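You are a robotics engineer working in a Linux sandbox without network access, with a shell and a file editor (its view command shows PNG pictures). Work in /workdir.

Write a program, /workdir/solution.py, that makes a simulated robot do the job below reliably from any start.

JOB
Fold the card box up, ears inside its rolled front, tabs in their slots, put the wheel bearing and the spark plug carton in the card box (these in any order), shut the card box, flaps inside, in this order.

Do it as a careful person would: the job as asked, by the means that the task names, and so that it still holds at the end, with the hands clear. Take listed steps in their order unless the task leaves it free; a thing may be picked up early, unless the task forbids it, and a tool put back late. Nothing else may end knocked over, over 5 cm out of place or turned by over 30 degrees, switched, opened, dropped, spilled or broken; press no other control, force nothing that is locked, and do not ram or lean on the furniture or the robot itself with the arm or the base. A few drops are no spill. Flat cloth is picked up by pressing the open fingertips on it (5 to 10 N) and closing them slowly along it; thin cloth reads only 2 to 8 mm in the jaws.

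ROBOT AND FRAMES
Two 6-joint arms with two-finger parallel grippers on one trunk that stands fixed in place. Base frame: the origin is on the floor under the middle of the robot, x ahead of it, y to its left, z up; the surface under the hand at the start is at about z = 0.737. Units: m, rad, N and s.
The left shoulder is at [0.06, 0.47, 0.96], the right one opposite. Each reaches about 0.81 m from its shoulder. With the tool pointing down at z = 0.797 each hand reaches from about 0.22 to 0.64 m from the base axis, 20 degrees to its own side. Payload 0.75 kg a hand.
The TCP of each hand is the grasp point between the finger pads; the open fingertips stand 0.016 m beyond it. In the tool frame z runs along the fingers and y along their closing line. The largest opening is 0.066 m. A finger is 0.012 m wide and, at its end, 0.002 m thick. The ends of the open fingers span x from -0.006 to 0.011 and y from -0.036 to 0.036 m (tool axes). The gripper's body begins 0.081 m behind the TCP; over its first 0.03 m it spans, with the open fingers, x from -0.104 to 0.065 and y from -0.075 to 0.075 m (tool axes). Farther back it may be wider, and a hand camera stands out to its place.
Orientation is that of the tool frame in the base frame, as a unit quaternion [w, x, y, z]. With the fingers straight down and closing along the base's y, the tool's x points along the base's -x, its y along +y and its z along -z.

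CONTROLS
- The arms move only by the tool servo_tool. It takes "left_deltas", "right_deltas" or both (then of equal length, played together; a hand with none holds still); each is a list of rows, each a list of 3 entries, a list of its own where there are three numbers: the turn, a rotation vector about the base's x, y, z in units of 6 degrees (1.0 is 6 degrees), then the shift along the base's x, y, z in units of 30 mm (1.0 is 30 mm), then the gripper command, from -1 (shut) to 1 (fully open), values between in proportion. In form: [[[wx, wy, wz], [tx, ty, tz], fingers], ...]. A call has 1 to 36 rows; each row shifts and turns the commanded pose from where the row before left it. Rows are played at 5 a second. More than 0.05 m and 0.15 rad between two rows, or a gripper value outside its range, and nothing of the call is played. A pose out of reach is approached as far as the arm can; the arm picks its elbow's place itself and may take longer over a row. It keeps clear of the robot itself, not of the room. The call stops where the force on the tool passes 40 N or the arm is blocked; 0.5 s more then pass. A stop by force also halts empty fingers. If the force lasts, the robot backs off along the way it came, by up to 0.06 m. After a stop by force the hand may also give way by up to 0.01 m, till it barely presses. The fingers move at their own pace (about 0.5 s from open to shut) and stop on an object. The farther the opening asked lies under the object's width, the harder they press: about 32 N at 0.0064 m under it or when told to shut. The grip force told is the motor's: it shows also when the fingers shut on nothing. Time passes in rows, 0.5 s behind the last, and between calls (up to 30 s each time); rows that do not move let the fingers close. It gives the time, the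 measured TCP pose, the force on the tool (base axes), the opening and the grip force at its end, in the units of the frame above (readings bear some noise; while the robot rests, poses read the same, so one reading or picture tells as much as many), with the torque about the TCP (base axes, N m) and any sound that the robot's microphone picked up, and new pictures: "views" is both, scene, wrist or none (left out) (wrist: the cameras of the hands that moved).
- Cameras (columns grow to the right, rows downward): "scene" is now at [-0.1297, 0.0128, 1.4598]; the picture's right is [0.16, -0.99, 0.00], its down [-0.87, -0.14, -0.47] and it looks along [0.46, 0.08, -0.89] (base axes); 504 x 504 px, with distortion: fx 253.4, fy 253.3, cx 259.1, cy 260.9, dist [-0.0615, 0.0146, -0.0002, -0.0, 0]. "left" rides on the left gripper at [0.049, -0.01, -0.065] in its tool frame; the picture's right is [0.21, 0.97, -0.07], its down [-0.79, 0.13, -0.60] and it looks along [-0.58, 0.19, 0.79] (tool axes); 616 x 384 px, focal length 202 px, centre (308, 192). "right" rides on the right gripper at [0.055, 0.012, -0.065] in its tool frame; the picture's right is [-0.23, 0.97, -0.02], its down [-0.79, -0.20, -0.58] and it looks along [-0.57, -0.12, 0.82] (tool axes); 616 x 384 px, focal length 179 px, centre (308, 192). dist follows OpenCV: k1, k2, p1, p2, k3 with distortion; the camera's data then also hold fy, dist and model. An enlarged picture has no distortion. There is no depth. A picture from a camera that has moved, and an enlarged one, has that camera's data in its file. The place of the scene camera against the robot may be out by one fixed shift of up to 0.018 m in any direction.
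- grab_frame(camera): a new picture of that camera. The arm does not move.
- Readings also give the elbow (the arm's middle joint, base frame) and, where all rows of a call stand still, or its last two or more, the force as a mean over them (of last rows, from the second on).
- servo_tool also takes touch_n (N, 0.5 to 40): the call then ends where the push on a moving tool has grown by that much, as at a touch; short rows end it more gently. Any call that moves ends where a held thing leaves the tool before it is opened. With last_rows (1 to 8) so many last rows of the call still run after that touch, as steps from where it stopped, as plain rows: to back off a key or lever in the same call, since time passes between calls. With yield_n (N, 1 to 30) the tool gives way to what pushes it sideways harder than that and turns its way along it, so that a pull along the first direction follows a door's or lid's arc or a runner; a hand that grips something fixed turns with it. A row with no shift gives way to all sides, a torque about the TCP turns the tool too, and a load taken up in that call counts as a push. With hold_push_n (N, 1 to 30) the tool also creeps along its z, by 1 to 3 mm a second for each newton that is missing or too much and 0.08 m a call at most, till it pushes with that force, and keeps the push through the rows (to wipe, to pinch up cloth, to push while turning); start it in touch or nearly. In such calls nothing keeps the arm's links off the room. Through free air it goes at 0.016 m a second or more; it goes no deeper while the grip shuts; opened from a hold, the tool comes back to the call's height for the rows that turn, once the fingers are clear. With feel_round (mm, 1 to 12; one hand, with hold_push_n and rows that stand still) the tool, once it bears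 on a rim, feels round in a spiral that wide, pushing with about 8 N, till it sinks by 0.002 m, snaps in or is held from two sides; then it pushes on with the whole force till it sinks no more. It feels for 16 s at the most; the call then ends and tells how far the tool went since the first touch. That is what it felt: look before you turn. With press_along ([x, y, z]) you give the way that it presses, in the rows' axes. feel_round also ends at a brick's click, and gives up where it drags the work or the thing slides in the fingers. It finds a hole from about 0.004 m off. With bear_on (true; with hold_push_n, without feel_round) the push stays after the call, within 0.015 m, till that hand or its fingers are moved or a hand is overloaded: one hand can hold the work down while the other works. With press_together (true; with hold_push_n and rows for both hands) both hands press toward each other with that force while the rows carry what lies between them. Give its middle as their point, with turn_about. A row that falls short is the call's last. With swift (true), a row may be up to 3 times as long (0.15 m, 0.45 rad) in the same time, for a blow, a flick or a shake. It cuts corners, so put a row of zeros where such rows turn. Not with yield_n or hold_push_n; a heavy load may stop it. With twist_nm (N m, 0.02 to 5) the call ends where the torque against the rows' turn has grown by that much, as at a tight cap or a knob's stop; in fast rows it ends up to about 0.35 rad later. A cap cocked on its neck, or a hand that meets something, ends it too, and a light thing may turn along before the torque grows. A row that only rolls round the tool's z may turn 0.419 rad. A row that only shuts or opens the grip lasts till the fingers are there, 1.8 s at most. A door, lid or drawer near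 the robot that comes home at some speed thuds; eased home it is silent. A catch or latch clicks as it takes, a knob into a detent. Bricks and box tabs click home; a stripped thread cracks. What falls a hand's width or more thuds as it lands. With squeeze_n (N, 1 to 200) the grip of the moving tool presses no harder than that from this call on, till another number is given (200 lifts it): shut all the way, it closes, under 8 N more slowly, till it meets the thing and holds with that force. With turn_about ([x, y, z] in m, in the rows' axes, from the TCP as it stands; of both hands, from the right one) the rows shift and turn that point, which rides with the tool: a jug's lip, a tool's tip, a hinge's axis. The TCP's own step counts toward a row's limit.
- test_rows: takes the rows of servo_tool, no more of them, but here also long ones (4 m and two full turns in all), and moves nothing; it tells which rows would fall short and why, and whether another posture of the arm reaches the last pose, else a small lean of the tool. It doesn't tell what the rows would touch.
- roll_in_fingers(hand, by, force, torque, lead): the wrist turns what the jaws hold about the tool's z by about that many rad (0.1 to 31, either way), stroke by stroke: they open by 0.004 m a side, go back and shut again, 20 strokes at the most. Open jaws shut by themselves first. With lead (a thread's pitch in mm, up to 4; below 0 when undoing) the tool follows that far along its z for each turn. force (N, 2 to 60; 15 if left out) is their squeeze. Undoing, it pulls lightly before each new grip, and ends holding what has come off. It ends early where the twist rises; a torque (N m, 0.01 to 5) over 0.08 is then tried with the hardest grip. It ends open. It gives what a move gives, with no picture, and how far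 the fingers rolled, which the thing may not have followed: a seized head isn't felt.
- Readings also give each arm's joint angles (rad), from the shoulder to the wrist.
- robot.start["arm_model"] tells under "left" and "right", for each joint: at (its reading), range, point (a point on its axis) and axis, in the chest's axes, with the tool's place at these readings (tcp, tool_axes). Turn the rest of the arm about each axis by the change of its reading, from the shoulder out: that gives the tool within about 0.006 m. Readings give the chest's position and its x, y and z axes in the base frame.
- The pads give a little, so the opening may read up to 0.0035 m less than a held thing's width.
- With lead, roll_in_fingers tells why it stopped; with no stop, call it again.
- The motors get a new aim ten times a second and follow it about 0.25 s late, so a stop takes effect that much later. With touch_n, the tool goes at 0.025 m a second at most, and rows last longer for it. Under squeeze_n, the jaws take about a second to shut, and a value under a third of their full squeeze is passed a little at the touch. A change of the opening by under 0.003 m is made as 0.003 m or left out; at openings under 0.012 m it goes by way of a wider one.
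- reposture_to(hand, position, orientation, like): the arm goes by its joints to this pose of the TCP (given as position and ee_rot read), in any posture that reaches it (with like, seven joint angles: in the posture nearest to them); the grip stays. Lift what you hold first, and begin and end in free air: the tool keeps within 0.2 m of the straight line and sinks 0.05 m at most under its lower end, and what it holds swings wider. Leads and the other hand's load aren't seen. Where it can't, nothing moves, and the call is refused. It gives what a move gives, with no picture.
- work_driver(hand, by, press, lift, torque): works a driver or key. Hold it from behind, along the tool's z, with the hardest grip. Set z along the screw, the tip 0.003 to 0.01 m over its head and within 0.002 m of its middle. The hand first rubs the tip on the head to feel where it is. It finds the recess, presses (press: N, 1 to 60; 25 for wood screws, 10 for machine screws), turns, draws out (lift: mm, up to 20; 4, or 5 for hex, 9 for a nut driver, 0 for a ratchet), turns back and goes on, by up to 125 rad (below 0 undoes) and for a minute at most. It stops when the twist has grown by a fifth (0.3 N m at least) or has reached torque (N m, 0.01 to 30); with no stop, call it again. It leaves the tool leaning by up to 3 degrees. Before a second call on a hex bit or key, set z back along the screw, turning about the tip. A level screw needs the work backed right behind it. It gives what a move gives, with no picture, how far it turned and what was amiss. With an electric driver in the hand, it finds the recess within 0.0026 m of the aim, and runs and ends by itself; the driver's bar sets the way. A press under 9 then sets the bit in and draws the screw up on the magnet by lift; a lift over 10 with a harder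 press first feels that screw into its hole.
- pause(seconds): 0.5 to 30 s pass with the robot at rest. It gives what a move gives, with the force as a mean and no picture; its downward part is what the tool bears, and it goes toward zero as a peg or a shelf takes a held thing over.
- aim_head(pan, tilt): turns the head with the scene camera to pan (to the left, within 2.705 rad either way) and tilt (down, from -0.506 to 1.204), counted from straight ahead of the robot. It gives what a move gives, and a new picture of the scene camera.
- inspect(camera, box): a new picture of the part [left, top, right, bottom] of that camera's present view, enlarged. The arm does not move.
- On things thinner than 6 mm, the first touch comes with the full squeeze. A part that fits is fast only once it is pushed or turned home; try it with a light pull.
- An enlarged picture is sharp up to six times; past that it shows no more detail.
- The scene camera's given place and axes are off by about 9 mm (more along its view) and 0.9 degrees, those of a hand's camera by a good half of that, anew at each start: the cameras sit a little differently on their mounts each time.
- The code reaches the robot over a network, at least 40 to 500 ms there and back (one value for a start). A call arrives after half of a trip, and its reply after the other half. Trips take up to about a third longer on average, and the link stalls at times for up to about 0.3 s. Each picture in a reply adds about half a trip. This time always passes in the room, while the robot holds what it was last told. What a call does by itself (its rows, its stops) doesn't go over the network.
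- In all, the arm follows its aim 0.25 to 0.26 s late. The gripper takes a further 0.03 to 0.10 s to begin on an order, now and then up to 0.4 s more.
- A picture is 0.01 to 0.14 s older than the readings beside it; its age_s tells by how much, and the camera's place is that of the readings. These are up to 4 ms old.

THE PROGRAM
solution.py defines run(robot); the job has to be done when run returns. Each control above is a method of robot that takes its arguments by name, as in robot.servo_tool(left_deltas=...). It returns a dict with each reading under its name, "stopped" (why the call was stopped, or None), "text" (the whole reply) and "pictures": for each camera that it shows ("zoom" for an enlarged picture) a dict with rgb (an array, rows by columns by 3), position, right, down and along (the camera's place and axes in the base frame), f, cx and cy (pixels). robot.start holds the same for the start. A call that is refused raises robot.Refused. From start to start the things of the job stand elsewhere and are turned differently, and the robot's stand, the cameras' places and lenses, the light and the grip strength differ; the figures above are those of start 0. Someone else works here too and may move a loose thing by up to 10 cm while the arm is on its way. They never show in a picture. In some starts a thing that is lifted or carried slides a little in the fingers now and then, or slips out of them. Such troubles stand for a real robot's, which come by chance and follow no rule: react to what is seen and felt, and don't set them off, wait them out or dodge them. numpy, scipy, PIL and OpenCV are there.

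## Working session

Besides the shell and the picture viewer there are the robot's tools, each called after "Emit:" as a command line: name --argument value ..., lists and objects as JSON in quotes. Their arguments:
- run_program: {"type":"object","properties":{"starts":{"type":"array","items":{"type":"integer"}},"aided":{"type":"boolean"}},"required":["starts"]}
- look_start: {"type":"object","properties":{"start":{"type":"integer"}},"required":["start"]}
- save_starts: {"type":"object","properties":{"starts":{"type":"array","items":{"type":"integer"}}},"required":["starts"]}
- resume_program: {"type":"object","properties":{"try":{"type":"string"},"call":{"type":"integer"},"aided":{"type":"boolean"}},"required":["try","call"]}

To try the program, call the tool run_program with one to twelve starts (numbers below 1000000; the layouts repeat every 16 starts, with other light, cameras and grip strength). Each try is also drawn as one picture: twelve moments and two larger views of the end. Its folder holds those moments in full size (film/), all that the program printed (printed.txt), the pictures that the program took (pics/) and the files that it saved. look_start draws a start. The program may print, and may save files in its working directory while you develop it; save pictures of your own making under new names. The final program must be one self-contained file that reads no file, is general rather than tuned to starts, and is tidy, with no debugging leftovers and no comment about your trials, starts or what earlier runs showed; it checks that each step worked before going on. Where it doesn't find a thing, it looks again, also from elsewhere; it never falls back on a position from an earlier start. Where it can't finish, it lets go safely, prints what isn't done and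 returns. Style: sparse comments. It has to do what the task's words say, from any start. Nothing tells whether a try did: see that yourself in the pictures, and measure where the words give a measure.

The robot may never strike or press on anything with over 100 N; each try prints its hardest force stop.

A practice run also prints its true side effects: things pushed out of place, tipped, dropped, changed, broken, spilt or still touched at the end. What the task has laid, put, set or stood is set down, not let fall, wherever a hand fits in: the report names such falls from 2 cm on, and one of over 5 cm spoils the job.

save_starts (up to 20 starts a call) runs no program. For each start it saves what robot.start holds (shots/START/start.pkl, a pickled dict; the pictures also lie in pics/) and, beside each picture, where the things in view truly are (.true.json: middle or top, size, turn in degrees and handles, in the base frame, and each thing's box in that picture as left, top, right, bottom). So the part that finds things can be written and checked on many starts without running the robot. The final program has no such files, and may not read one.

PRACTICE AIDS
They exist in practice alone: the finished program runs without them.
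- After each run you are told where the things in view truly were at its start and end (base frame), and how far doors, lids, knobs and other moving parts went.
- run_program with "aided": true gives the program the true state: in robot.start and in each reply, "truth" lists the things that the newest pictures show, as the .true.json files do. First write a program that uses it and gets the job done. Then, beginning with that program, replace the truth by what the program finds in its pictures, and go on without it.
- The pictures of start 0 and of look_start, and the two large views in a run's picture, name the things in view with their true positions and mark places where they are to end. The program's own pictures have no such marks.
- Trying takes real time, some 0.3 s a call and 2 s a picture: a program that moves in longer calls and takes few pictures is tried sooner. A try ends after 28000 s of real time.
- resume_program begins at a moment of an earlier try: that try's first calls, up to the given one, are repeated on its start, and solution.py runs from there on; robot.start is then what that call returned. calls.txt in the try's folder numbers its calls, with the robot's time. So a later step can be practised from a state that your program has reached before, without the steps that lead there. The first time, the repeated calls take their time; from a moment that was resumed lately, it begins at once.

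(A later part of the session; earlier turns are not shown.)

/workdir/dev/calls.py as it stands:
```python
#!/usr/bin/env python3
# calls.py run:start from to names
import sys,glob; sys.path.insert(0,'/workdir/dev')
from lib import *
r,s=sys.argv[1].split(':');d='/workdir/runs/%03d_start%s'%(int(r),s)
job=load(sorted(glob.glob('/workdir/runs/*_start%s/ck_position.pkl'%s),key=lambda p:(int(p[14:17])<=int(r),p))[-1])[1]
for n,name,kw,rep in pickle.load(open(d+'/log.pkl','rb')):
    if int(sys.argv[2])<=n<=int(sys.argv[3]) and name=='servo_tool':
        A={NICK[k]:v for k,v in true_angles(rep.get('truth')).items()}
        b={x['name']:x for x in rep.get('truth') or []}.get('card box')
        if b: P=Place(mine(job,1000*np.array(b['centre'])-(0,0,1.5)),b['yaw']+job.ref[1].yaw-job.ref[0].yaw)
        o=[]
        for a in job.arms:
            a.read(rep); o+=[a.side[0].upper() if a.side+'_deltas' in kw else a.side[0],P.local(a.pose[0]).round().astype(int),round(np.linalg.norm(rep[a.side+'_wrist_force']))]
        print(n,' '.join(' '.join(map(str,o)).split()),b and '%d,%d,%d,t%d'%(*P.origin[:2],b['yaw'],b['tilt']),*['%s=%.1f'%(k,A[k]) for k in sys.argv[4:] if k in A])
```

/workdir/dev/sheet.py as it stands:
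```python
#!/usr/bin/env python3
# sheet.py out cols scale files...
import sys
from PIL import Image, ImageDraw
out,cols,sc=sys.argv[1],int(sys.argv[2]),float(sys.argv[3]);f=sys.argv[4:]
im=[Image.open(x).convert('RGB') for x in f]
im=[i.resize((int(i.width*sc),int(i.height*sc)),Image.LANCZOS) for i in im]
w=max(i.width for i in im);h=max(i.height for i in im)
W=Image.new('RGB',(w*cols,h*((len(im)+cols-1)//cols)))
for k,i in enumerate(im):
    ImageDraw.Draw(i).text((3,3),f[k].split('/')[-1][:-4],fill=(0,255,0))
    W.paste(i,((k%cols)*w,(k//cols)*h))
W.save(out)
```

Emit:
resume_program --try "056_start25" --call 448 --aided true

```text
start 25: the program ran to its end; ended at 999 s after 29 calls; force stops 0; side effects: none; picture: runs/060_start25/film.png
truly, at the start (base frame, m): card box middle [0.392, 0.179, 0.742], turned 17.0 degrees; wheel bearing middle [0.413, -0.1, 0.75], turned -71.0 degrees; card box inside top [0.392, 0.181, 0.744], turned 17.0 degrees; spark plug carton middle [0.503, -0.095, 0.752], turned -73.0 degrees; card box back wall middle [0.364, 0.271, 0.742], turned to -0.0 degrees (shut 90.0, open 0.0); card box right back ear middle [0.465, 0.301, 0.742], turned to 0.0 degrees (shut 90.0, open 0.0); card box lid middle [0.338, 0.357, 0.742], turned to -0.0 degrees (shut 90.0, open 0.0); card box right side middle [0.493, 0.21, 0.742], turned to -0.0 degrees (shut 90.0, open 0.0); card box right lid wing middle [0.428, 0.388, 0.742], turned to 0.0 degrees (shut 90.0, open 0.0); card box left back ear middle [0.263, 0.239, 0.742], turned to 0.0 degrees (shut 90.0, open 0.0); card box left side middle [0.291, 0.148, 0.742], turned to -0.0 degrees (shut 90.0, open 0.0); card box left lid wing middle [0.246, 0.332, 0.742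], turned to 0.0 degrees (shut 90.0, open 0.0); card box front wall middle [0.42, 0.087, 0.742], turned to -0.0 degrees (shut 90.0, open 0.0); card box lid flap middle [0.313, 0.439, 0.742], turned to 0.0 degrees (shut 90.0, open 0.0); card box right front ear middle [0.521, 0.117, 0.742], turned to -0.0 degrees (shut 90.0, open 0.0); card box wall top middle [0.428, 0.061, 0.742], turned to -0.0 degrees (shut 90.0, open 0.0)
truly, at the end (base frame, m): card box middle [0.4, -0.015, 0.742], turned -1.0 degrees; wheel bearing middle [0.447, -0.217, 0.75], turned -71.0 degrees; card box inside top [0.4, -0.013, 0.744], turned -1.0 degrees; spark plug carton middle [0.336, -0.219, 0.752], turned -165.0 degrees; card box lid flap middle [0.404, 0.148, 0.909], turned to 57.2 degrees (shut 90.0, open 0.0); card box lid middle [0.404, 0.124, 0.834], turned to 14.6 degrees (shut 90.0, open 0.0); card box wall top middle [0.399, -0.083, 0.791], turned to 80.0 degrees (shut 90.0, open 0.0); card box right lid wing middle [0.478, 0.108, 0.846], turned to 99.1 degrees (shut 90.0, open 0.0); card box left lid wing middle [0.328, 0.111, 0.846], turned to 95.4 degrees (shut 90.0, open 0.0); card box front wall middle [0.399, -0.087, 0.767], turned to 89.5 degrees (shut 90.0, open 0.0); card box inner wall middle [0.399, -0.08, 0.768], turned to 99.0 degrees (shut 90.0, open 0.0); card box back wall middle [0.403, 0.074, 0.76], turned to 45.4 degrees (shut 90.0, open 0.0); red fuse middle [0.544, -0.249, 0.767], turned -116.0 degrees; blue fuse middle [0.563, -0.21, 0.767], turned -116.0 degrees; card box right side middle [0.482, -0.017, 0.767], turned to 89.0 degrees (shut 90.0, open 0.0); card box right back ear middle [0.457, 0.05, 0.767], turned to 93.8 degrees (shut 90.0, open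 0.0)
truly, parts that move: card box back wall turns from 90 (shut) to 0 (open) degrees: -0 at the start, -0 to 90.6 on the way, 45.4 at the end; card box right back ear turns from 90 (shut) to 0 (open) degrees: 0 at the start, 0 to 93.8 on the way, 93.8 at the end; card box lid turns from 90 (shut) to 0 (open) degrees: -0 at the start, -0 to 31.7 on the way, 14.6 at the end; card box right side turns from 90 (shut) to 0 (open) degrees: -0 at the start, -0 to 89.1 on the way, 89 at the end; card box right lid wing turns from 90 (shut) to 0 (open) degrees: 0 at the start, 0 to 99.2 on the way, 99.1 at the end; card box left back ear turns from 90 (shut) to 0 (open) degrees: 0 at the start, 0 to 91.9 on the way, 91.9 at the end; card box left side turns from 90 (shut) to 0 (open) degrees: -0 at the start, -0 to 90.7 on the way, 90.7 at the end; card box left lid wing turns from 90 (shut) to 0 (open) degrees: 0 at the start, 0 to 95.4 on the way, 95.4 at the end
```

```bash
cd /workdir && ./s | cut -c1-800; python3 dev/calls.py 60:25 450 480 BW LID FL WT | cut -c1-150; python3 dev/sheet.py v/a.png 3 1 $(ls runs/060*/pics/*zoom.png | tail -3)
```

```text
== 060_start25 04_21:11 [449]SEEN 0.58 -0.8 0.7 -0.1 fW+26; BW=10 BW=46
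450 l [ 9 271 130] 11 R [ 2 -7 83] 13 394,-16,-2,t0 BW=-0.0 LID=0.0 FL=57.4 WT=80.0
452 l [ 9 271 130] 11 R [ -2 -10 9] 12 394,-16,-2,t0 BW=-0.0 LID=0.0 FL=57.4 WT=80.0
453 l [ 8 269 130] 11 R [ 0 -8 5] 14 395,-14,-2,t0 BW=0.0 LID=-0.0 FL=57.4 WT=80.0
454 l [ 8 269 130] 11 R [-1 -8 5] 23 395,-14,-2,t0 BW=0.0 LID=-0.0 FL=57.4 WT=80.0
456 L [ -4 276 85] 4 r [-1 -8 5] 22 395,-14,-2,t0 BW=0.0 LID=-0.0 FL=57.4 WT=80.0
457 L [ -1 263 17] 10 r [-1 -8 5] 22 395,-14,-2,t0 BW=0.0 LID=-0.0 FL=57.4 WT=80.0
458 L [ 0 262 17] 11 r [-1 -8 5] 21 395,-14,-2,t0 BW=0.0 LID=-0.0 FL=59.3 WT=80.0
459 L [ 3 196 145] 13 r [-2 -7 5] 23 395,-15,-1,t0 BW=35.3 LID=11.9 FL=57.7 WT=80.0
460 L [ 3 245 82] 10 r [-2 -8 5] 22 395,-15,-1,t0 BW=17.9 LID=2.9 FL=59.7 WT=80.0
461 L [ 3 244 83] 11 r [-2 -8 5] 22 395,-15,-1,t0 BW=14.3 LID=0.9 FL=58.9 WT=80.0
462 L [ 2 249 111] 7 r [-2 -8 5] 23 395,-15,-1,t0 BW=12.2 LID=-0.0 FL=57.5 WT=80.0
464 L [ 2 249 131] 8 r [-2 -8 5] 23 395,-15,-1,t0 BW=12.2 LID=-0.0 FL=57.5 WT=80.0
465 L [ 4 289 130] 11 r [-1 -8 5] 23 394,-15,-1,t0 BW=12.2 LID=-0.0 FL=57.5 WT=80.0
466 L [ 4 248 18] 9 r [-1 -8 5] 25 394,-15,-1,t0 BW=12.2 LID=-0.0 FL=57.5 WT=80.0
467 L [ 4 78 159] 11 r [-1 -8 5] 24 394,-15,-1,t0 BW=82.1 LID=10.7 FL=57.5 WT=80.0
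469 L [ 5 14 145] 14 r [-1 -8 5] 23 394,-15,-1,t0 BW=90.6 LID=31.7 FL=57.4 WT=80.0
471 L [ 3 179 118] 5 r [-1 -8 5] 24 394,-15,-1,t0 BW=45.8 LID=14.7 FL=57.2 WT=80.0
472 L [ 4 228 118] 12 r [-1 -8 5] 22 394,-15,-1,t0 BW=45.8 LID=14.7 FL=57.2 WT=80.0
473 l [ 4 231 118] 12 R [-1 -9 7] 11 393,-17,-1,t0 BW=45.4 LID=14.6 FL=57.2 WT=80.0
474 l [ 4 231 118] 12 R [ 0 -7 128] 7 393,-17,-1,t0 BW=45.4 LID=14.6 FL=57.2 WT=80.0
475 l [ 4 231 118] 11 R [ 10 -147 129] 13 393,-17,-1,t0 BW=45.4 LID=14.6 FL=57.2 WT=80.0
```

View /workdir/v/a.png

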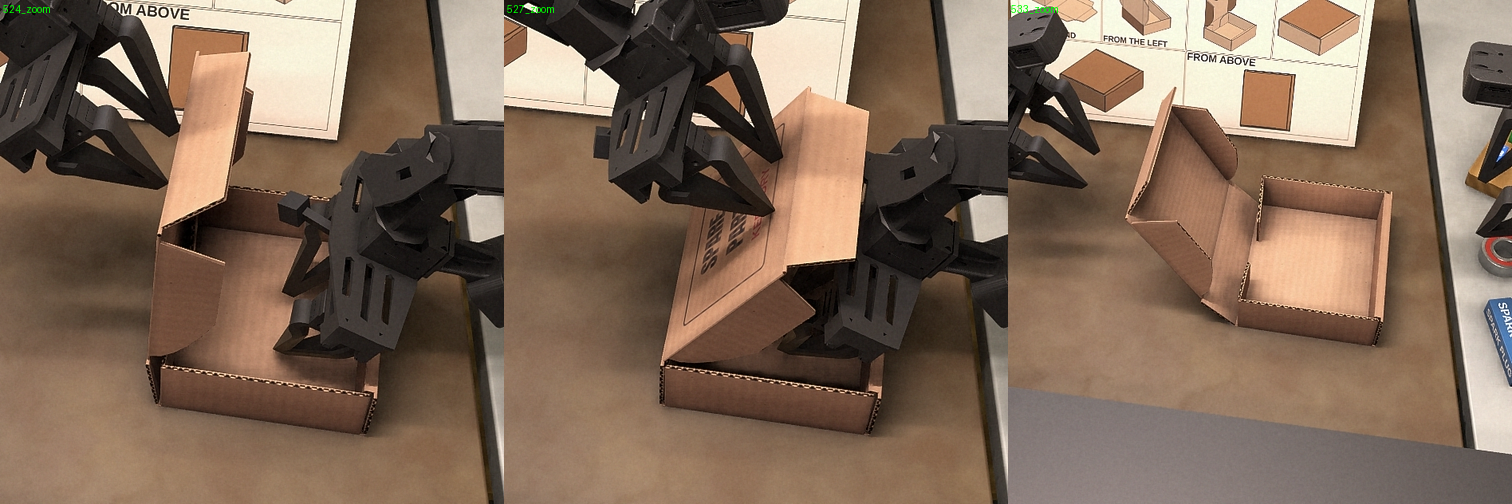

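```bash
cd /workdir && ls && ls src exp dev && wc -l src/* && cat exp/f1.py && cat dev/final.py
```

```text
dev
exp
pics
runs
s
sh
shots
solution.py
src
src_v050
src_v055
start0
t
v
dev:
a1.py
a2.py
a3.py
a4.py
a5.py
a6.py
a7.py
b1.py
b2.py
build.py
c1.py
c2.py
c3.py
c4.py
c5.py
c6.py
calls.py
d1.py
d10.py
d2.py
d3.py
d4.py
d5.py
d6.py
d7.py
d8.py
d9.py
dry.py
ed.py
final.py
forces.py
harness.py
kin0.py
lib.py
lib_old.py
rect0.py
sheet.py
top.py
variants.py

exp:
e1.py
e10.py
e11.py
e12.py
e2.py
e3.py
e4.py
e5.py
e6.py
e7.py
e8.py
e9.py
f1.py
f2.py
f3.py
g1.py
g2.py

src:
10_arm.py
20_see.py
24_model.py
30_base.py
40_fold.py
50_items.py
60_job.py
  309 src/10_arm.py
  189 src/20_see.py
  256 src/24_model.py
  122 src/30_base.py
  391 src/40_fold.py
  145 src/50_items.py
  326 src/60_job.py
 1738 total
def main(robot, job):
    if 'DRY' in globals():
        job.__class__=Job;job.place=job.work_place(*FRONT_WORK);job.clicks=0;job.angles=dict(FLAT);job.loose=set()
        def look(s,c=(),r=0):
            for n in (c[0] if c else ()): s.angles[n]=max(s.angles[n],12)
            s.clicks=2
        Job.look=look
        for a in job.arms:a.push=np.zeros(3);a.adrift=a.carrying=False
        return stages(robot,job,ALL[17:].replace('pack',''))
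    done=RESUME and RESUME.split('ck_')[1][:-4]
    if job: job.clicks=0
    stages(robot,job,' '.join(ALL.split()[ALL.split().index(done)+1:]) if done else ALL)
#!/usr/bin/env python3
# writes the tidy solution.py
import glob,re,ast
src=''.join(open(f).read() for f in sorted(glob.glob('/workdir/src/*.py')))
out=''.join(l for l in src.splitlines(True) if not re.match(r'\s*(trace|truth|where|keep|judge|judge_item|learn_offset)\(',l))
tree=ast.parse(out)
import builtins,collections
names=collections.Counter(re.findall(r'[A-Za-z_]\w*',out))
for n in ast.walk(tree):
    if isinstance(n,(ast.FunctionDef,ast.ClassDef)) and names[n.name]<2 and n.name!='run': print('unused',n.name)
    if isinstance(n,ast.FunctionDef):
        st={x.id for x in ast.walk(n) if isinstance(x,ast.Name) and isinstance(x.ctx,ast.Store)}|{a.arg for a in n.args.args}
        ld={x.id for x in ast.walk(n) if isinstance(x,ast.Name) and isinstance(x.ctx,ast.Load)}
        if st-ld-{'_','self','again'}: print('unused in',n.name,st-ld-{'_','self','again'})
allst={x.id for x in ast.walk(tree) if isinstance(x,ast.Name) and isinstance(x.ctx,ast.Store)}|{x.arg for x in ast.walk(tree) if isinstance(x,ast.arg)}|{x.name for x in ast.walk(tree) if isinstance(x,(ast.FunctionDef,ast.ClassDef,ast.ExceptHandler))}|{x.asname or x.name for x in ast.walk(tree) if isinstance(x,ast.alias)}
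print('undefined',{x.id for x in ast.walk(tree) if isinstance(x,ast.Name)}-allst-set(dir(builtins)),'once',[n for n in allst if n and names[n]<2])
open('/workdir/solution.py','w').write(out)
print(len(out.splitlines()),'lines; longest',max(map(len,out.splitlines())))
```

```bash
cd /workdir && python3 dev/final.py && sed -n 1,500p solution.py
```

```text
undefined set() once ['run']
1705 lines; longest 142
"""Folds a card mailer box, packs it and shuts it. Lengths are in mm, angles in degrees unless named q."""
import re
from contextlib import suppress

import cv2
import numpy as np
from scipy.ndimage import map_coordinates
from scipy.optimize import least_squares
from scipy.spatial import cKDTree
from scipy.spatial.transform import Rotation


class Failed(Exception):
    """A step could not be done."""


# ---------------------------------------------------------------- geometry

UP = np.array([0.0, 0.0, 1.0])
DOWN = np.diag([-1.0, 1.0, -1.0])


def vec(*values):
    return np.array(values, float)


def unit(v):
    return v / np.linalg.norm(v)


def cos(degrees):
    return np.cos(np.radians(degrees))


def sin(degrees):
    return np.sin(np.radians(degrees))


def about_x(degrees):
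    c, s = cos(degrees), sin(degrees)
    return np.array([[1, 0, 0], [0, c, -s], [0, s, c]])


def about_y(degrees):
    c, s = cos(degrees), sin(degrees)
    return np.array([[c, 0, s], [0, 1, 0], [-s, 0, c]])


def about_z(degrees):
    c, s = cos(degrees), sin(degrees)
    return np.array([[c, -s, 0], [s, c, 0], [0, 0, 1]])


def turn_of(matrix):
    return Rotation.from_matrix(matrix).as_rotvec(degrees=True)


def turned(vector):
    return Rotation.from_rotvec(vector, degrees=True).as_matrix()


def tool(heading, lean=0.0, roll=0.0):
    """Fingers down, their tips swung by lean toward heading, then rolled about their own axis."""
    return about_z(heading) @ about_y(-lean) @ about_z(roll) @ DOWN


def blend(a, b, share):
    return a[0] + (b[0] - a[0]) * share, turned(turn_of(b[1] @ a[1].T) * share) @ a[1]


# ---------------------------------------------------------------- arms

UPPER_ARM, FOREARM, HAND, CRANK = 305.85, 300.0, 199.7, 11.227
TIP = vec(3.0, 0.0, 16.0)
FULL_OPENING = 66.0
FINGER_BALLS = np.array([(3, 1, 11, 4), (2, 3, 0, 6), (1, 6, -15, 9), (0, 10, -32, 12), (0, 14, -52, 16)], float)
HAND_BALLS = np.array([(0, y, -94, 23) for y in (-58, -30, 0, 30, 58)] + [
    (-10, 0, -130, 30), (-45, 0, -112, 24), (-82, 0, -105, 27), (52, 0, -68, 20), (0, 0, -165, 30), (0, 0, -200, 32)], float)
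JOINT_LOW = vec(-170, -100, 12, -172, 6, -173)
JOINT_HIGH = vec(170, 69.5, 175, 172, 124, 173)
# A joint rests SAG * load off its aim, and friction holds it back by DRAG + LOAD_DRAG * load.
SAG = vec(0, 0.138, 0.106, 0.42, 0.1, 0)
DRAG = vec(0.03, 0.50, 0.45, 0.1, 0.3, 0.1)
LOAD_DRAG = vec(0, 0.066, 0, 0, 0, 0)
STIFFNESS = np.radians(vec(160, 250, 240, 80, 95, 14))


class Arm:
    """Kinematics of one arm. Poses are (position, axes) of the point between the fingertips."""

    # Spread of the errors: joint zeros, base shift, base tilt, link lengths, camera shift, camera turn, focal length.
    SPREAD = np.repeat([1.5, 3.0, 0.2, 1.5, 8.0, 0.8, 0.004], [6, 3, 2, 2, 3, 3, 1])

    def __init__(self, side):
        self.side = side
        self.sign = 1 if side == "right" else -1
        self.shoulder = vec(60, -470 * self.sign, 960)
        self.error = np.zeros(len(self.SPREAD))
        self.way = np.ones(6)
        self.push = np.zeros(3)
        self.opening = FULL_OPENING
        self.q = self.turning_q = self.command = self.measured_q = None
        self.adrift, self.carrying = True, False

    def links(self, q, longer=(0.0, 0.0)):
        """Joint axes, elbow, wrist, TCP and tool axes."""
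        s = self.sign
        waist = about_z(s * q[0])
        elbow = self.shoulder + waist @ about_y(q[1] + CRANK)[:, 2] * (UPPER_ARM + longer[0])
        fore = waist @ about_y(q[1] + q[2] - 90)
        wrist = elbow + fore[:, 0] * (FOREARM + longer[1])
        rolled = fore @ about_x(s * q[3])
        axes = rolled @ about_y(q[4]) @ about_x(s * q[5]) @ about_y(90)
        joints = np.array([s * UP, waist[:, 1], waist[:, 1], s * fore[:, 0], rolled[:, 1], s * axes[:, 2]])
        return joints, elbow, wrist, wrist + axes[:, 2] * HAND, axes

    def tcp(self, q):
        return self.links(q)[3:]

    def angles(self, tcp, axes):
        s = self.sign
        reach = tcp - axes[:, 2] * HAND - self.shoulder
        far = min(np.linalg.norm(reach), UPPER_ARM + FOREARM - 0.01)
        heading = np.degrees(np.arctan2(reach[1], reach[0]))
        rise = np.degrees(np.arctan2(reach[2], np.hypot(reach[0], reach[1])))
        upper = rise + np.degrees(np.arccos((UPPER_ARM ** 2 + far ** 2 - FOREARM ** 2) / (2 * UPPER_ARM * far)))
        fore = rise - np.degrees(np.arccos((FOREARM ** 2 + far ** 2 - UPPER_ARM ** 2) / (2 * FOREARM * far)))
        w = (about_z(heading) @ about_y(-fore)).T @ axes @ about_y(-90)
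        wrist = np.degrees([s * np.arctan2(w[1, 0], -w[2, 0]), np.arccos(np.clip(w[0, 0], -1, 1)),
                            s * np.arctan2(w[0, 1], w[0, 2])])
        return vec(s * heading, 90 - upper - CRANK, upper + CRANK - fore, *wrist)

    def load(self, q):
        """Torque of the arm's weight on each joint, N m."""
        joints, elbow, wrist, tcp, axes = self.links(q)
        origins = np.array([self.shoulder, self.shoulder, elbow, wrist, wrist, wrist])
        masses = [(0.8, self.shoulder + 0.7 * (elbow - self.shoulder)), (0.8, elbow + 0.35 * (wrist - elbow)),
                  (0.32, elbow + 0.83 * (wrist - elbow)), (0.41, wrist + 47 * axes[:, 2]),
                  (0.7, tcp + axes @ vec(-20, 0, -100))]
        torque = np.zeros(6)
        for link, (mass, centre) in enumerate(masses, 2):
            lever = centre - origins[:link]
            torque[:link] += 0.00981 * mass * (joints[:link, 1] * lever[:, 0] - joints[:link, 0] * lever[:, 1])
        return torque

    def torque(self, q, force):
        joints, elbow, wrist, tcp, axes = self.links(q)
        levers = tcp + axes @ TIP - np.array([self.shoulder, self.shoulder, elbow, wrist, wrist, wrist])
        return np.sum(joints * np.cross(levers / 1000, force), 1)

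    def lag(self, q, way):
        load = self.load(q)
        return SAG * load - way * (DRAG + LOAD_DRAG * np.abs(load))

    def true_tcp(self, q, error):
        tcp, axes = self.links(q + error[:6], error[11:13])[3:]
        tilt = about_x(error[9]) @ about_y(error[10])
        return self.shoulder + error[6:9] + tilt @ (tcp - self.shoulder), tilt @ axes

    def pose_at(self, q):
        tcp, axes = self.true_tcp(q, self.error)
        return tcp + axes @ TIP, axes

    def balls(self, q, opening):
        """Balls that cover the fingers, the hand and the forearm: rows of x, y, z and radius."""
        _, elbow, wrist, tcp, axes = self.links(q + self.error[:6])
        hand = np.vstack([(FINGER_BALLS + (0, opening / 2, 0, 0)) * (1, s, 1, 1) for s in (1, -1)] + [HAND_BALLS])
        hand[:, :3] = hand[:, :3] @ axes.T + tcp
        return np.vstack([hand] + [(*(wrist + (elbow - wrist) * s), 28) for s in np.linspace(0.12, 1, 8)])

    def solve(self, pose):
        tcp, axes = pose[0] - pose[1] @ TIP, pose[1]
        tilt = about_x(self.error[9]) @ about_y(self.error[10])
        for _ in range(3):
            q = self.angles(tcp, tilt.T @ axes) - self.error[:6]
            tcp = tcp + pose[0] - self.pose_at(q)[0]
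        return q

    @property
    def goal(self):
        return self.pose_at(self.q)

    @property
    def pose(self):
        return self.pose_at(self.measured_q)

    def line(self, poses, speed):
        """Joint angles, one set a row, along straight lines through the poses; speed is in mm a row."""
        last, path = self.goal, []
        for pose in poses:
            size = max(np.linalg.norm(pose[0] - last[0]) / speed,
                       np.linalg.norm(turn_of(pose[1] @ last[1].T)) / min(6.5, 1.5 + speed / 3))
            count = max(1, int(np.ceil(size - 0.05)))
            path += [self.solve(blend(last, pose, (i + 1) / count)) for i in range(count)]
            last = pose
        return path

    def swing(self, pose, speed):
        """Joint angles, one set a row, straight in joint space to a pose."""
        first, last = np.clip(self.q, JOINT_LOW, JOINT_HIGH), self.solve(pose)
        poses = [self.tcp(q) for q in np.linspace(first, last, 9)]
        size = max(max(np.linalg.norm(b[0] - a[0]) / speed, np.linalg.norm(turn_of(b[1] @ a[1].T)) / 7.0)
                   for a, b in zip(poses, poses[1:]))
        count = int(max(8 * size, np.abs(last - first).max() / 10)) + 1
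        return list(np.linspace(first, last, count + 1)[1:])

    def row(self, q, opening, push=None):
        """The servo row that brings the joints to q in spite of sag and friction, and pushes with a force in N."""
        if push is not None:
            self.push = vec(*push)
        q = np.clip(q, JOINT_LOW, JOINT_HIGH)
        reverse = (q - self.turning_q) * self.way < -0.08
        self.way = np.where(reverse, -self.way, self.way)
        self.turning_q = np.where((q - self.turning_q) * self.way > 0, q, self.turning_q)
        torque = self.torque(q, self.push)
        if np.allclose(q, self.q):
            self.way = np.where(np.abs(torque) > 0.3, np.sign(torque), self.way)
        tcp, axes = self.tcp(q - self.lag(q, self.way) + torque / STIFFNESS)
        turn, shift = turn_of(axes @ self.command[1].T), tcp - self.command[0]
        turn *= min(1.0, 8.4 / (np.linalg.norm(turn) + 1e-9))
        shift *= min(1.0, 49.0 / (np.linalg.norm(shift) + 1e-9))
        self.command = self.command[0] + shift, turned(turn) @ self.command[1]
        self.q, self.opening = q, opening
        return [(turn / 6).tolist(), (shift / 30).tolist(), float(np.clip(2 * opening / FULL_OPENING - 1, -1, 1))]

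    def read(self, reply):
        w, x, y, z = reply[self.side + "_ee_rot"]
        tcp = 1000 * np.array(reply[self.side + "_position"])
        self.measured_q = self.angles(tcp, Rotation.from_quat([x, y, z, w]).as_matrix())
        self.width = 1000 * reply[self.side + "_gripper_width"]


class Rig:
    """Both arms and the cameras."""

    def __init__(self, robot):
        self.robot = robot
        self.left, self.right = self.arms = Arm("left"), Arm("right")
        self.clicks = 0
        self.note(robot.start)

    def note(self, reply):
        self.reply = reply
        for arm in self.arms:
            arm.read(reply)
        self.clicks += reply["text"].count("click")
        return reply

    def reposture(self, arm, pose):
        """A move to an absolute pose, which also tells where the robot's own command stands."""
        q = arm.solve(pose)
        way = np.where(q >= arm.measured_q, 1.0, -1.0)
        command = arm.tcp(q - arm.lag(q, way))
        x, y, z, w = Rotation.from_matrix(command[1]).as_quat()
        self.note(self.robot.reposture_to(hand=arm.side, position=(command[0] / 1000).tolist(), orientation=[w, x, y, z]))
        arm.q, arm.turning_q, arm.way, arm.command, arm.adrift = q, q, way, command, False

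    def play(self, paths, rest=0, views=None, exact=True, **options):
        """Runs paths, {arm: [(q, opening) or (q, opening, push), ...]}, side by side."""
        for arm, path in paths.items():
            if exact and any(np.any(q < JOINT_LOW) or np.any(q > JOINT_HIGH) for q, *_ in path):
                raise Failed(f"the {arm.side} hand cannot reach its work")
        count, first = max(len(path) for path in paths.values()) + rest, 0
        while first < count:
            steps = range(first, min(first + 36, count))
            rows = {arm.side + "_deltas": [arm.row(*path[min(i, len(path) - 1)]) for i in steps]
                    for arm, path in paths.items()}
            if views and steps[-1] == count - 1:
                options["views"] = views
            reply = self.note(self.robot.servo_tool(**rows, **options))
            first += len(steps)
            # A hand that is overloaded between two calls goes slack without a word.
            slack = any(arm not in paths and arm.push[2] < -15 and np.linalg.norm(reply[arm.side + "_wrist_force"]) < 6
                        for arm in self.arms)
            if reply["stopped"] or slack or "out of reach" in reply["text"]:
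                # Empty jaws that close on a yielding panel are also reported as having lost it.
                lost = re.search(r"row (\d+) \((left|right) hand.*left the tool", reply["stopped"] or "")
                yielded = lost and not getattr(self, lost[2]).carrying
                for arm in self.arms:
                    arm.carrying &= not lost or lost[2] != arm.side
                    arm.command, arm.adrift = arm.tcp(arm.measured_q), True
                    paths.setdefault(arm, [(arm.q, arm.opening)])
                    if not yielded:
                        arm.q, arm.turning_q, arm.push = arm.measured_q, arm.measured_q, np.zeros(3)
                if not yielded:
                    raise Failed(reply["stopped"] or ("a hand has lost its hold" if slack else "a move fell short"))
                first = steps[0] + max(int(lost[1]), 1)
        return reply

    def move(self, arm, *poses, speed=25.0, opening=None, **options):
        opening = arm.opening if opening is None else opening
        return self.play({arm: [(q, opening) for q in arm.line(poses, speed)]}, **options)

    def swing(self, arm, pose, speed=30.0, opening=None):
        """A move through free air."""
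        opening = arm.opening if opening is None else opening
        self.play({arm: [(q, opening) for q in arm.swing(pose, speed)]})
        if arm.adrift or np.linalg.norm(arm.pose[0] - pose[0]) > 10:
            with suppress(self.robot.Refused):
                self.reposture(arm, pose)

    def grip(self, arm, opening, **options):
        return self.play({arm: [(arm.q, opening)]}, rest=2, **options)

    def press(self, arm, force, **options):
        """Pushes on what the hand touches with a force in N, which stays until it is changed."""
        ramp = np.linspace(arm.push, vec(*force), 6)[1:]
        return self.play({arm: [(arm.q, arm.opening, push) for push in ramp]}, **options)


# ---------------------------------------------------------------- cameras

class View:
    """A picture without distortion, with its camera's place."""

    def __init__(self, picture):
        self.rgb = np.asarray(picture["rgb"])
        self.f = float(picture["f"])
        self.centre = vec(picture["cx"], picture["cy"]) - 0.5
        self.position = 1000 * np.array(picture["position"], float)
        axes = np.column_stack([picture["right"], picture["down"], picture["along"]])
        self.axes = Rotation.from_matrix(axes).as_matrix()
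        self.covers = np.zeros((0, 4))

    def project(self, points):
        local = (points - self.position) @ self.axes
        return local[..., :2] / np.maximum(local[..., 2:], 1e-3) * self.f + self.centre

    def on_level(self, pixels, z):
        flat = (np.asarray(pixels, float) - self.centre) / self.f
        rays = np.concatenate([flat, np.ones(flat.shape[:-1] + (1,))], -1) @ self.axes.T
        return self.position + rays * (z - self.position[2]) / rays[..., 2:]

    def holds(self, pixels, margin=4):
        size = vec(self.rgb.shape[1], self.rgb.shape[0])
        return np.all((pixels > margin) & (pixels < size - 1 - margin), -1)

    def hides(self, points):
        """Which points lie behind any of the balls that cover the arms."""
        rays = points - self.position
        far = np.linalg.norm(rays, axis=1)[:, None]
        centres, radii = self.covers[:, :3] - self.position, self.covers[:, 3] + 5
        along = rays / far @ centres.T
        return np.any((np.sum(centres ** 2, 1) - along ** 2 < radii ** 2) & (along < far + 5) & (along > radii), 1)

    def from_above(self, xs, ys, z):
        """The picture laid on a level grid: rows go with xs, columns with ys."""
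        x, y = np.meshgrid(xs, ys, indexing="ij")
        pixels = self.project(np.stack([x, y, np.full(x.shape, z)], -1)).astype(np.float32)
        return cv2.remap(self.rgb, pixels[..., 0], pixels[..., 1], cv2.INTER_LINEAR, borderMode=cv2.BORDER_REPLICATE)


class Place:
    """Where the box stands: the middle of its bottom on the bench, and its turn."""

    def __init__(self, origin, yaw):
        self.origin, self.yaw = np.array(origin, float), float(yaw)
        self.axes = about_z(yaw)

    def world(self, points):
        return np.asarray(points, float) @ self.axes.T + self.origin

    def local(self, points):
        return (np.asarray(points, float) - self.origin) @ self.axes

    def pose(self, point, axes):
        return self.world(point), self.axes @ axes

    def toward(self, other, count):
        return [Place(*step) for step in zip(np.linspace(self.origin, other.origin, count), np.linspace(self.yaw, other.yaw, count))]

    def off(self, other):
        return np.hypot(np.linalg.norm(self.origin - other.origin), 2.5 * (self.yaw - other.yaw))


# ---------------------------------------------------------------- the flat blank
# Box axes: x along the front wall, y from the front to the lid, z up from the bench.

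CARD = 3.0
HALF_OUTLINE = np.array([
    (0, 292.7), (60.9, 292.7), (72.1, 253.4), (77.9, 253.4), (77.9, 246), (117.3, 230.6), (117.3, 170), (109.4, 154.2),
    (101.4, 141.9), (92.8, 132.6), (85.1, 127.5), (78, 126.3), (78, 120.3), (81.5, 120.3), (85, 123.6),
    (118.1, 123.6), (128, 103.5), (128, 68), (129.7, 68), (129.7, -68), (128, -68), (128, -109),
    (117.6, -128.6), (85.1, -128.6), (83.1, -120.8), (79.2, -120.8), (76.2, -172.9), (62.4, -172.9), (61, -175.8),
    (29.5, -175.8), (27.8, -172.9), (0, -172.9)])
OUTLINE = np.vstack([HALF_OUTLINE[:-1], (HALF_OUTLINE * (-1, 1))[:0:-1]])


def edge_points(corners, step=4.0, skip=()):
    """Points along the sides of a polygon, with their outward normals."""
    points, normals = [], []
    x, y = corners.T
    sense = np.sign(np.sum(x * np.roll(y, -1) - y * np.roll(x, -1)))
    for side, (a, b) in enumerate(zip(corners, np.roll(corners, -1, 0))):
        length = np.linalg.norm(b - a)
        if length < 8.5 or side in skip:
            continue
        along, count = (b - a) / length, int((length - 3) / step) + 1
        points += [a + along * (2 + (length - 4) * (i + 0.5) / count) for i in range(count)]
        normals += [sense * vec(along[1], -along[0])] * count
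    return np.pad(points, ((0, 0), (0, 1))), np.pad(normals, ((0, 0), (0, 1)))


RIM, RIM_NORMALS = edge_points(OUTLINE)
RIM[:, 2] = CARD


def warmth(rgb, blue=1.6):
    """High on card, and low on the bench even where that shines."""
    return np.sqrt(np.maximum(rgb @ np.float32([1, 1, -blue]), 0) + 20)


def spot_blank(view, bench):
    """Rough place of the blank, from the contrast along its outline."""
    step, half = 4.0, 70
    xs, ys = np.arange(0, 860, step), np.arange(-400, 700, step)
    top = warmth(view.from_above(xs, ys, bench), 1.9)
    middle, best = vec(0, 58, 0), (-np.inf, None)
    for yaw in range(-180, 180, 3):
        corners = (np.pad(OUTLINE, ((0, 0), (0, 1))) - middle) @ about_z(yaw).T / step + half
        shape = np.zeros((2 * half + 1,) * 2, np.float32)
        cv2.fillPoly(shape, [np.round(corners[:, 1::-1] * 16).astype(np.int32)], 1.0, shift=4)
        shape -= cv2.GaussianBlur(shape, (0, 0), 2.5)
        score = cv2.filter2D(top, -1, shape / shape[shape > 0].sum())
        i, j = np.unravel_index(score.argmax(), score.shape)
        if score[i, j] > best[0]:
            best = score[i, j], Place(vec(xs[i], ys[j], bench) - about_z(yaw) @ middle, yaw)
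    return best[1] if best[0] > 1.3 else None


def find_rim(view, place, reach):
    """The light-to-dark steps near the blank's outline: model points, their pixels and the edge normals."""
    light = cv2.GaussianBlur(view.rgb[..., :2].mean(-1).astype(np.float32), (0, 0), 0.7)
    pixels = view.project(place.world(RIM))
    along = view.project(place.world(RIM + np.cross(RIM_NORMALS, UP))) - pixels
    normals = np.column_stack([along[:, 1], -along[:, 0]]) / (np.linalg.norm(along, axis=1)[:, None] + 1e-9)
    offsets = np.arange(-reach - 3, reach + 3.01, 0.5)
    lines = pixels[:, None] + normals[:, None] * offsets[:, None]
    profile = map_coordinates(light, [lines[..., 1], lines[..., 0]], order=1, mode="nearest")
    fall = profile[:, :-2] - profile[:, 2:]
    k, rows = fall[:, 5:-5].argmax(1) + 5, np.arange(len(pixels))
    a, b, c = fall[rows, k - 1], fall[rows, k], fall[rows, k + 1]
    offset = offsets[k + 1] + 0.25 * (a - c) / np.minimum(a - 2 * b + c, -1e-6)
    inner, outer = profile[rows, k - 4], profile[rows, k + 6]
    good = view.holds(pixels) & (np.abs(offset) < reach) & (inner > 1.25 * outer) & (inner > 60)
    return RIM[good], (pixels + normals * offset[:, None])[good], normals[good]


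def align_view(view, place, reaches):
    """Corrects the camera's place until the blank's outline fits; returns the edge points that agree."""
    for reach in reaches:
        points, pixels, normals = find_rim(view, place, reach)
        if len(points) < 30:
            return points[:0], pixels[:0], normals[:0]
        position, axes = view.position, view.axes

        def misfit(x):
            view.position, view.axes = position + 5 * x[:3], turned(x[3:]) @ axes
            return np.append(np.sum((view.project(place.world(points)) - pixels) * normals, 1), 0.03 * reach * x)

        found = least_squares(misfit, np.zeros(6), loss="cauchy", f_scale=max(reach / 8, 0.3))
        good = np.abs(misfit(found.x)[:-6]) < 0.8
    return points[good], pixels[good], normals[good]


def place_hand_view(view, arm, q, error):
    tcp, axes = arm.true_tcp(q, error)
    view.position = tcp + axes @ (arm.mount[0] + error[13:16])
    view.axes = axes @ turned(error[16:19]) @ arm.mount[1]
    view.f = arm.focal * (1 + error[19])


def calibrate(arms, shots, places):
    """Fits the errors of the arms and the blank's places to the shots: (place index, arm, q, view, edge points)."""
    count = len(arms) * len(Arm.SPREAD)

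    def unpack(x):
        errors = dict(zip(arms, x[:count].reshape(len(arms), -1) * Arm.SPREAD))
        level = places[0].origin[2] + 5 * x[count]
        moves = x[count + 1:].reshape(-1, 3)
        return [Place((*(p.origin[:2] + 5 * m[:2]), level), p.yaw + m[2]) for p, m in zip(places, moves)], errors

    def misfit(x):
        there, errors = unpack(x)
        parts = []
        for index, arm, q, view, (points, pixels, normals) in shots:
            place_hand_view(view, arm, q, errors[arm])
            parts.append(np.sum((view.project(there[index].world(points)) - pixels) * normals, 1))
        return np.concatenate(parts + [2.0 * x[:count]])

    first = np.concatenate([arm.error / Arm.SPREAD for arm in arms] + [np.zeros(1 + 3 * len(places))])
    found = least_squares(misfit, first, xtol=1e-5, loss="soft_l1", f_scale=1.5)
    there, errors = unpack(found.x)
    for arm in arms:
        arm.error = errors[arm]
    parts = np.split(misfit(found.x), np.cumsum([len(shot[4][0]) for shot in shots]))[:-1]
    return there, np.array([np.sqrt(np.mean(part ** 2)) for part in parts])


# ---------------------------------------------------------------- the box as it is folded
```

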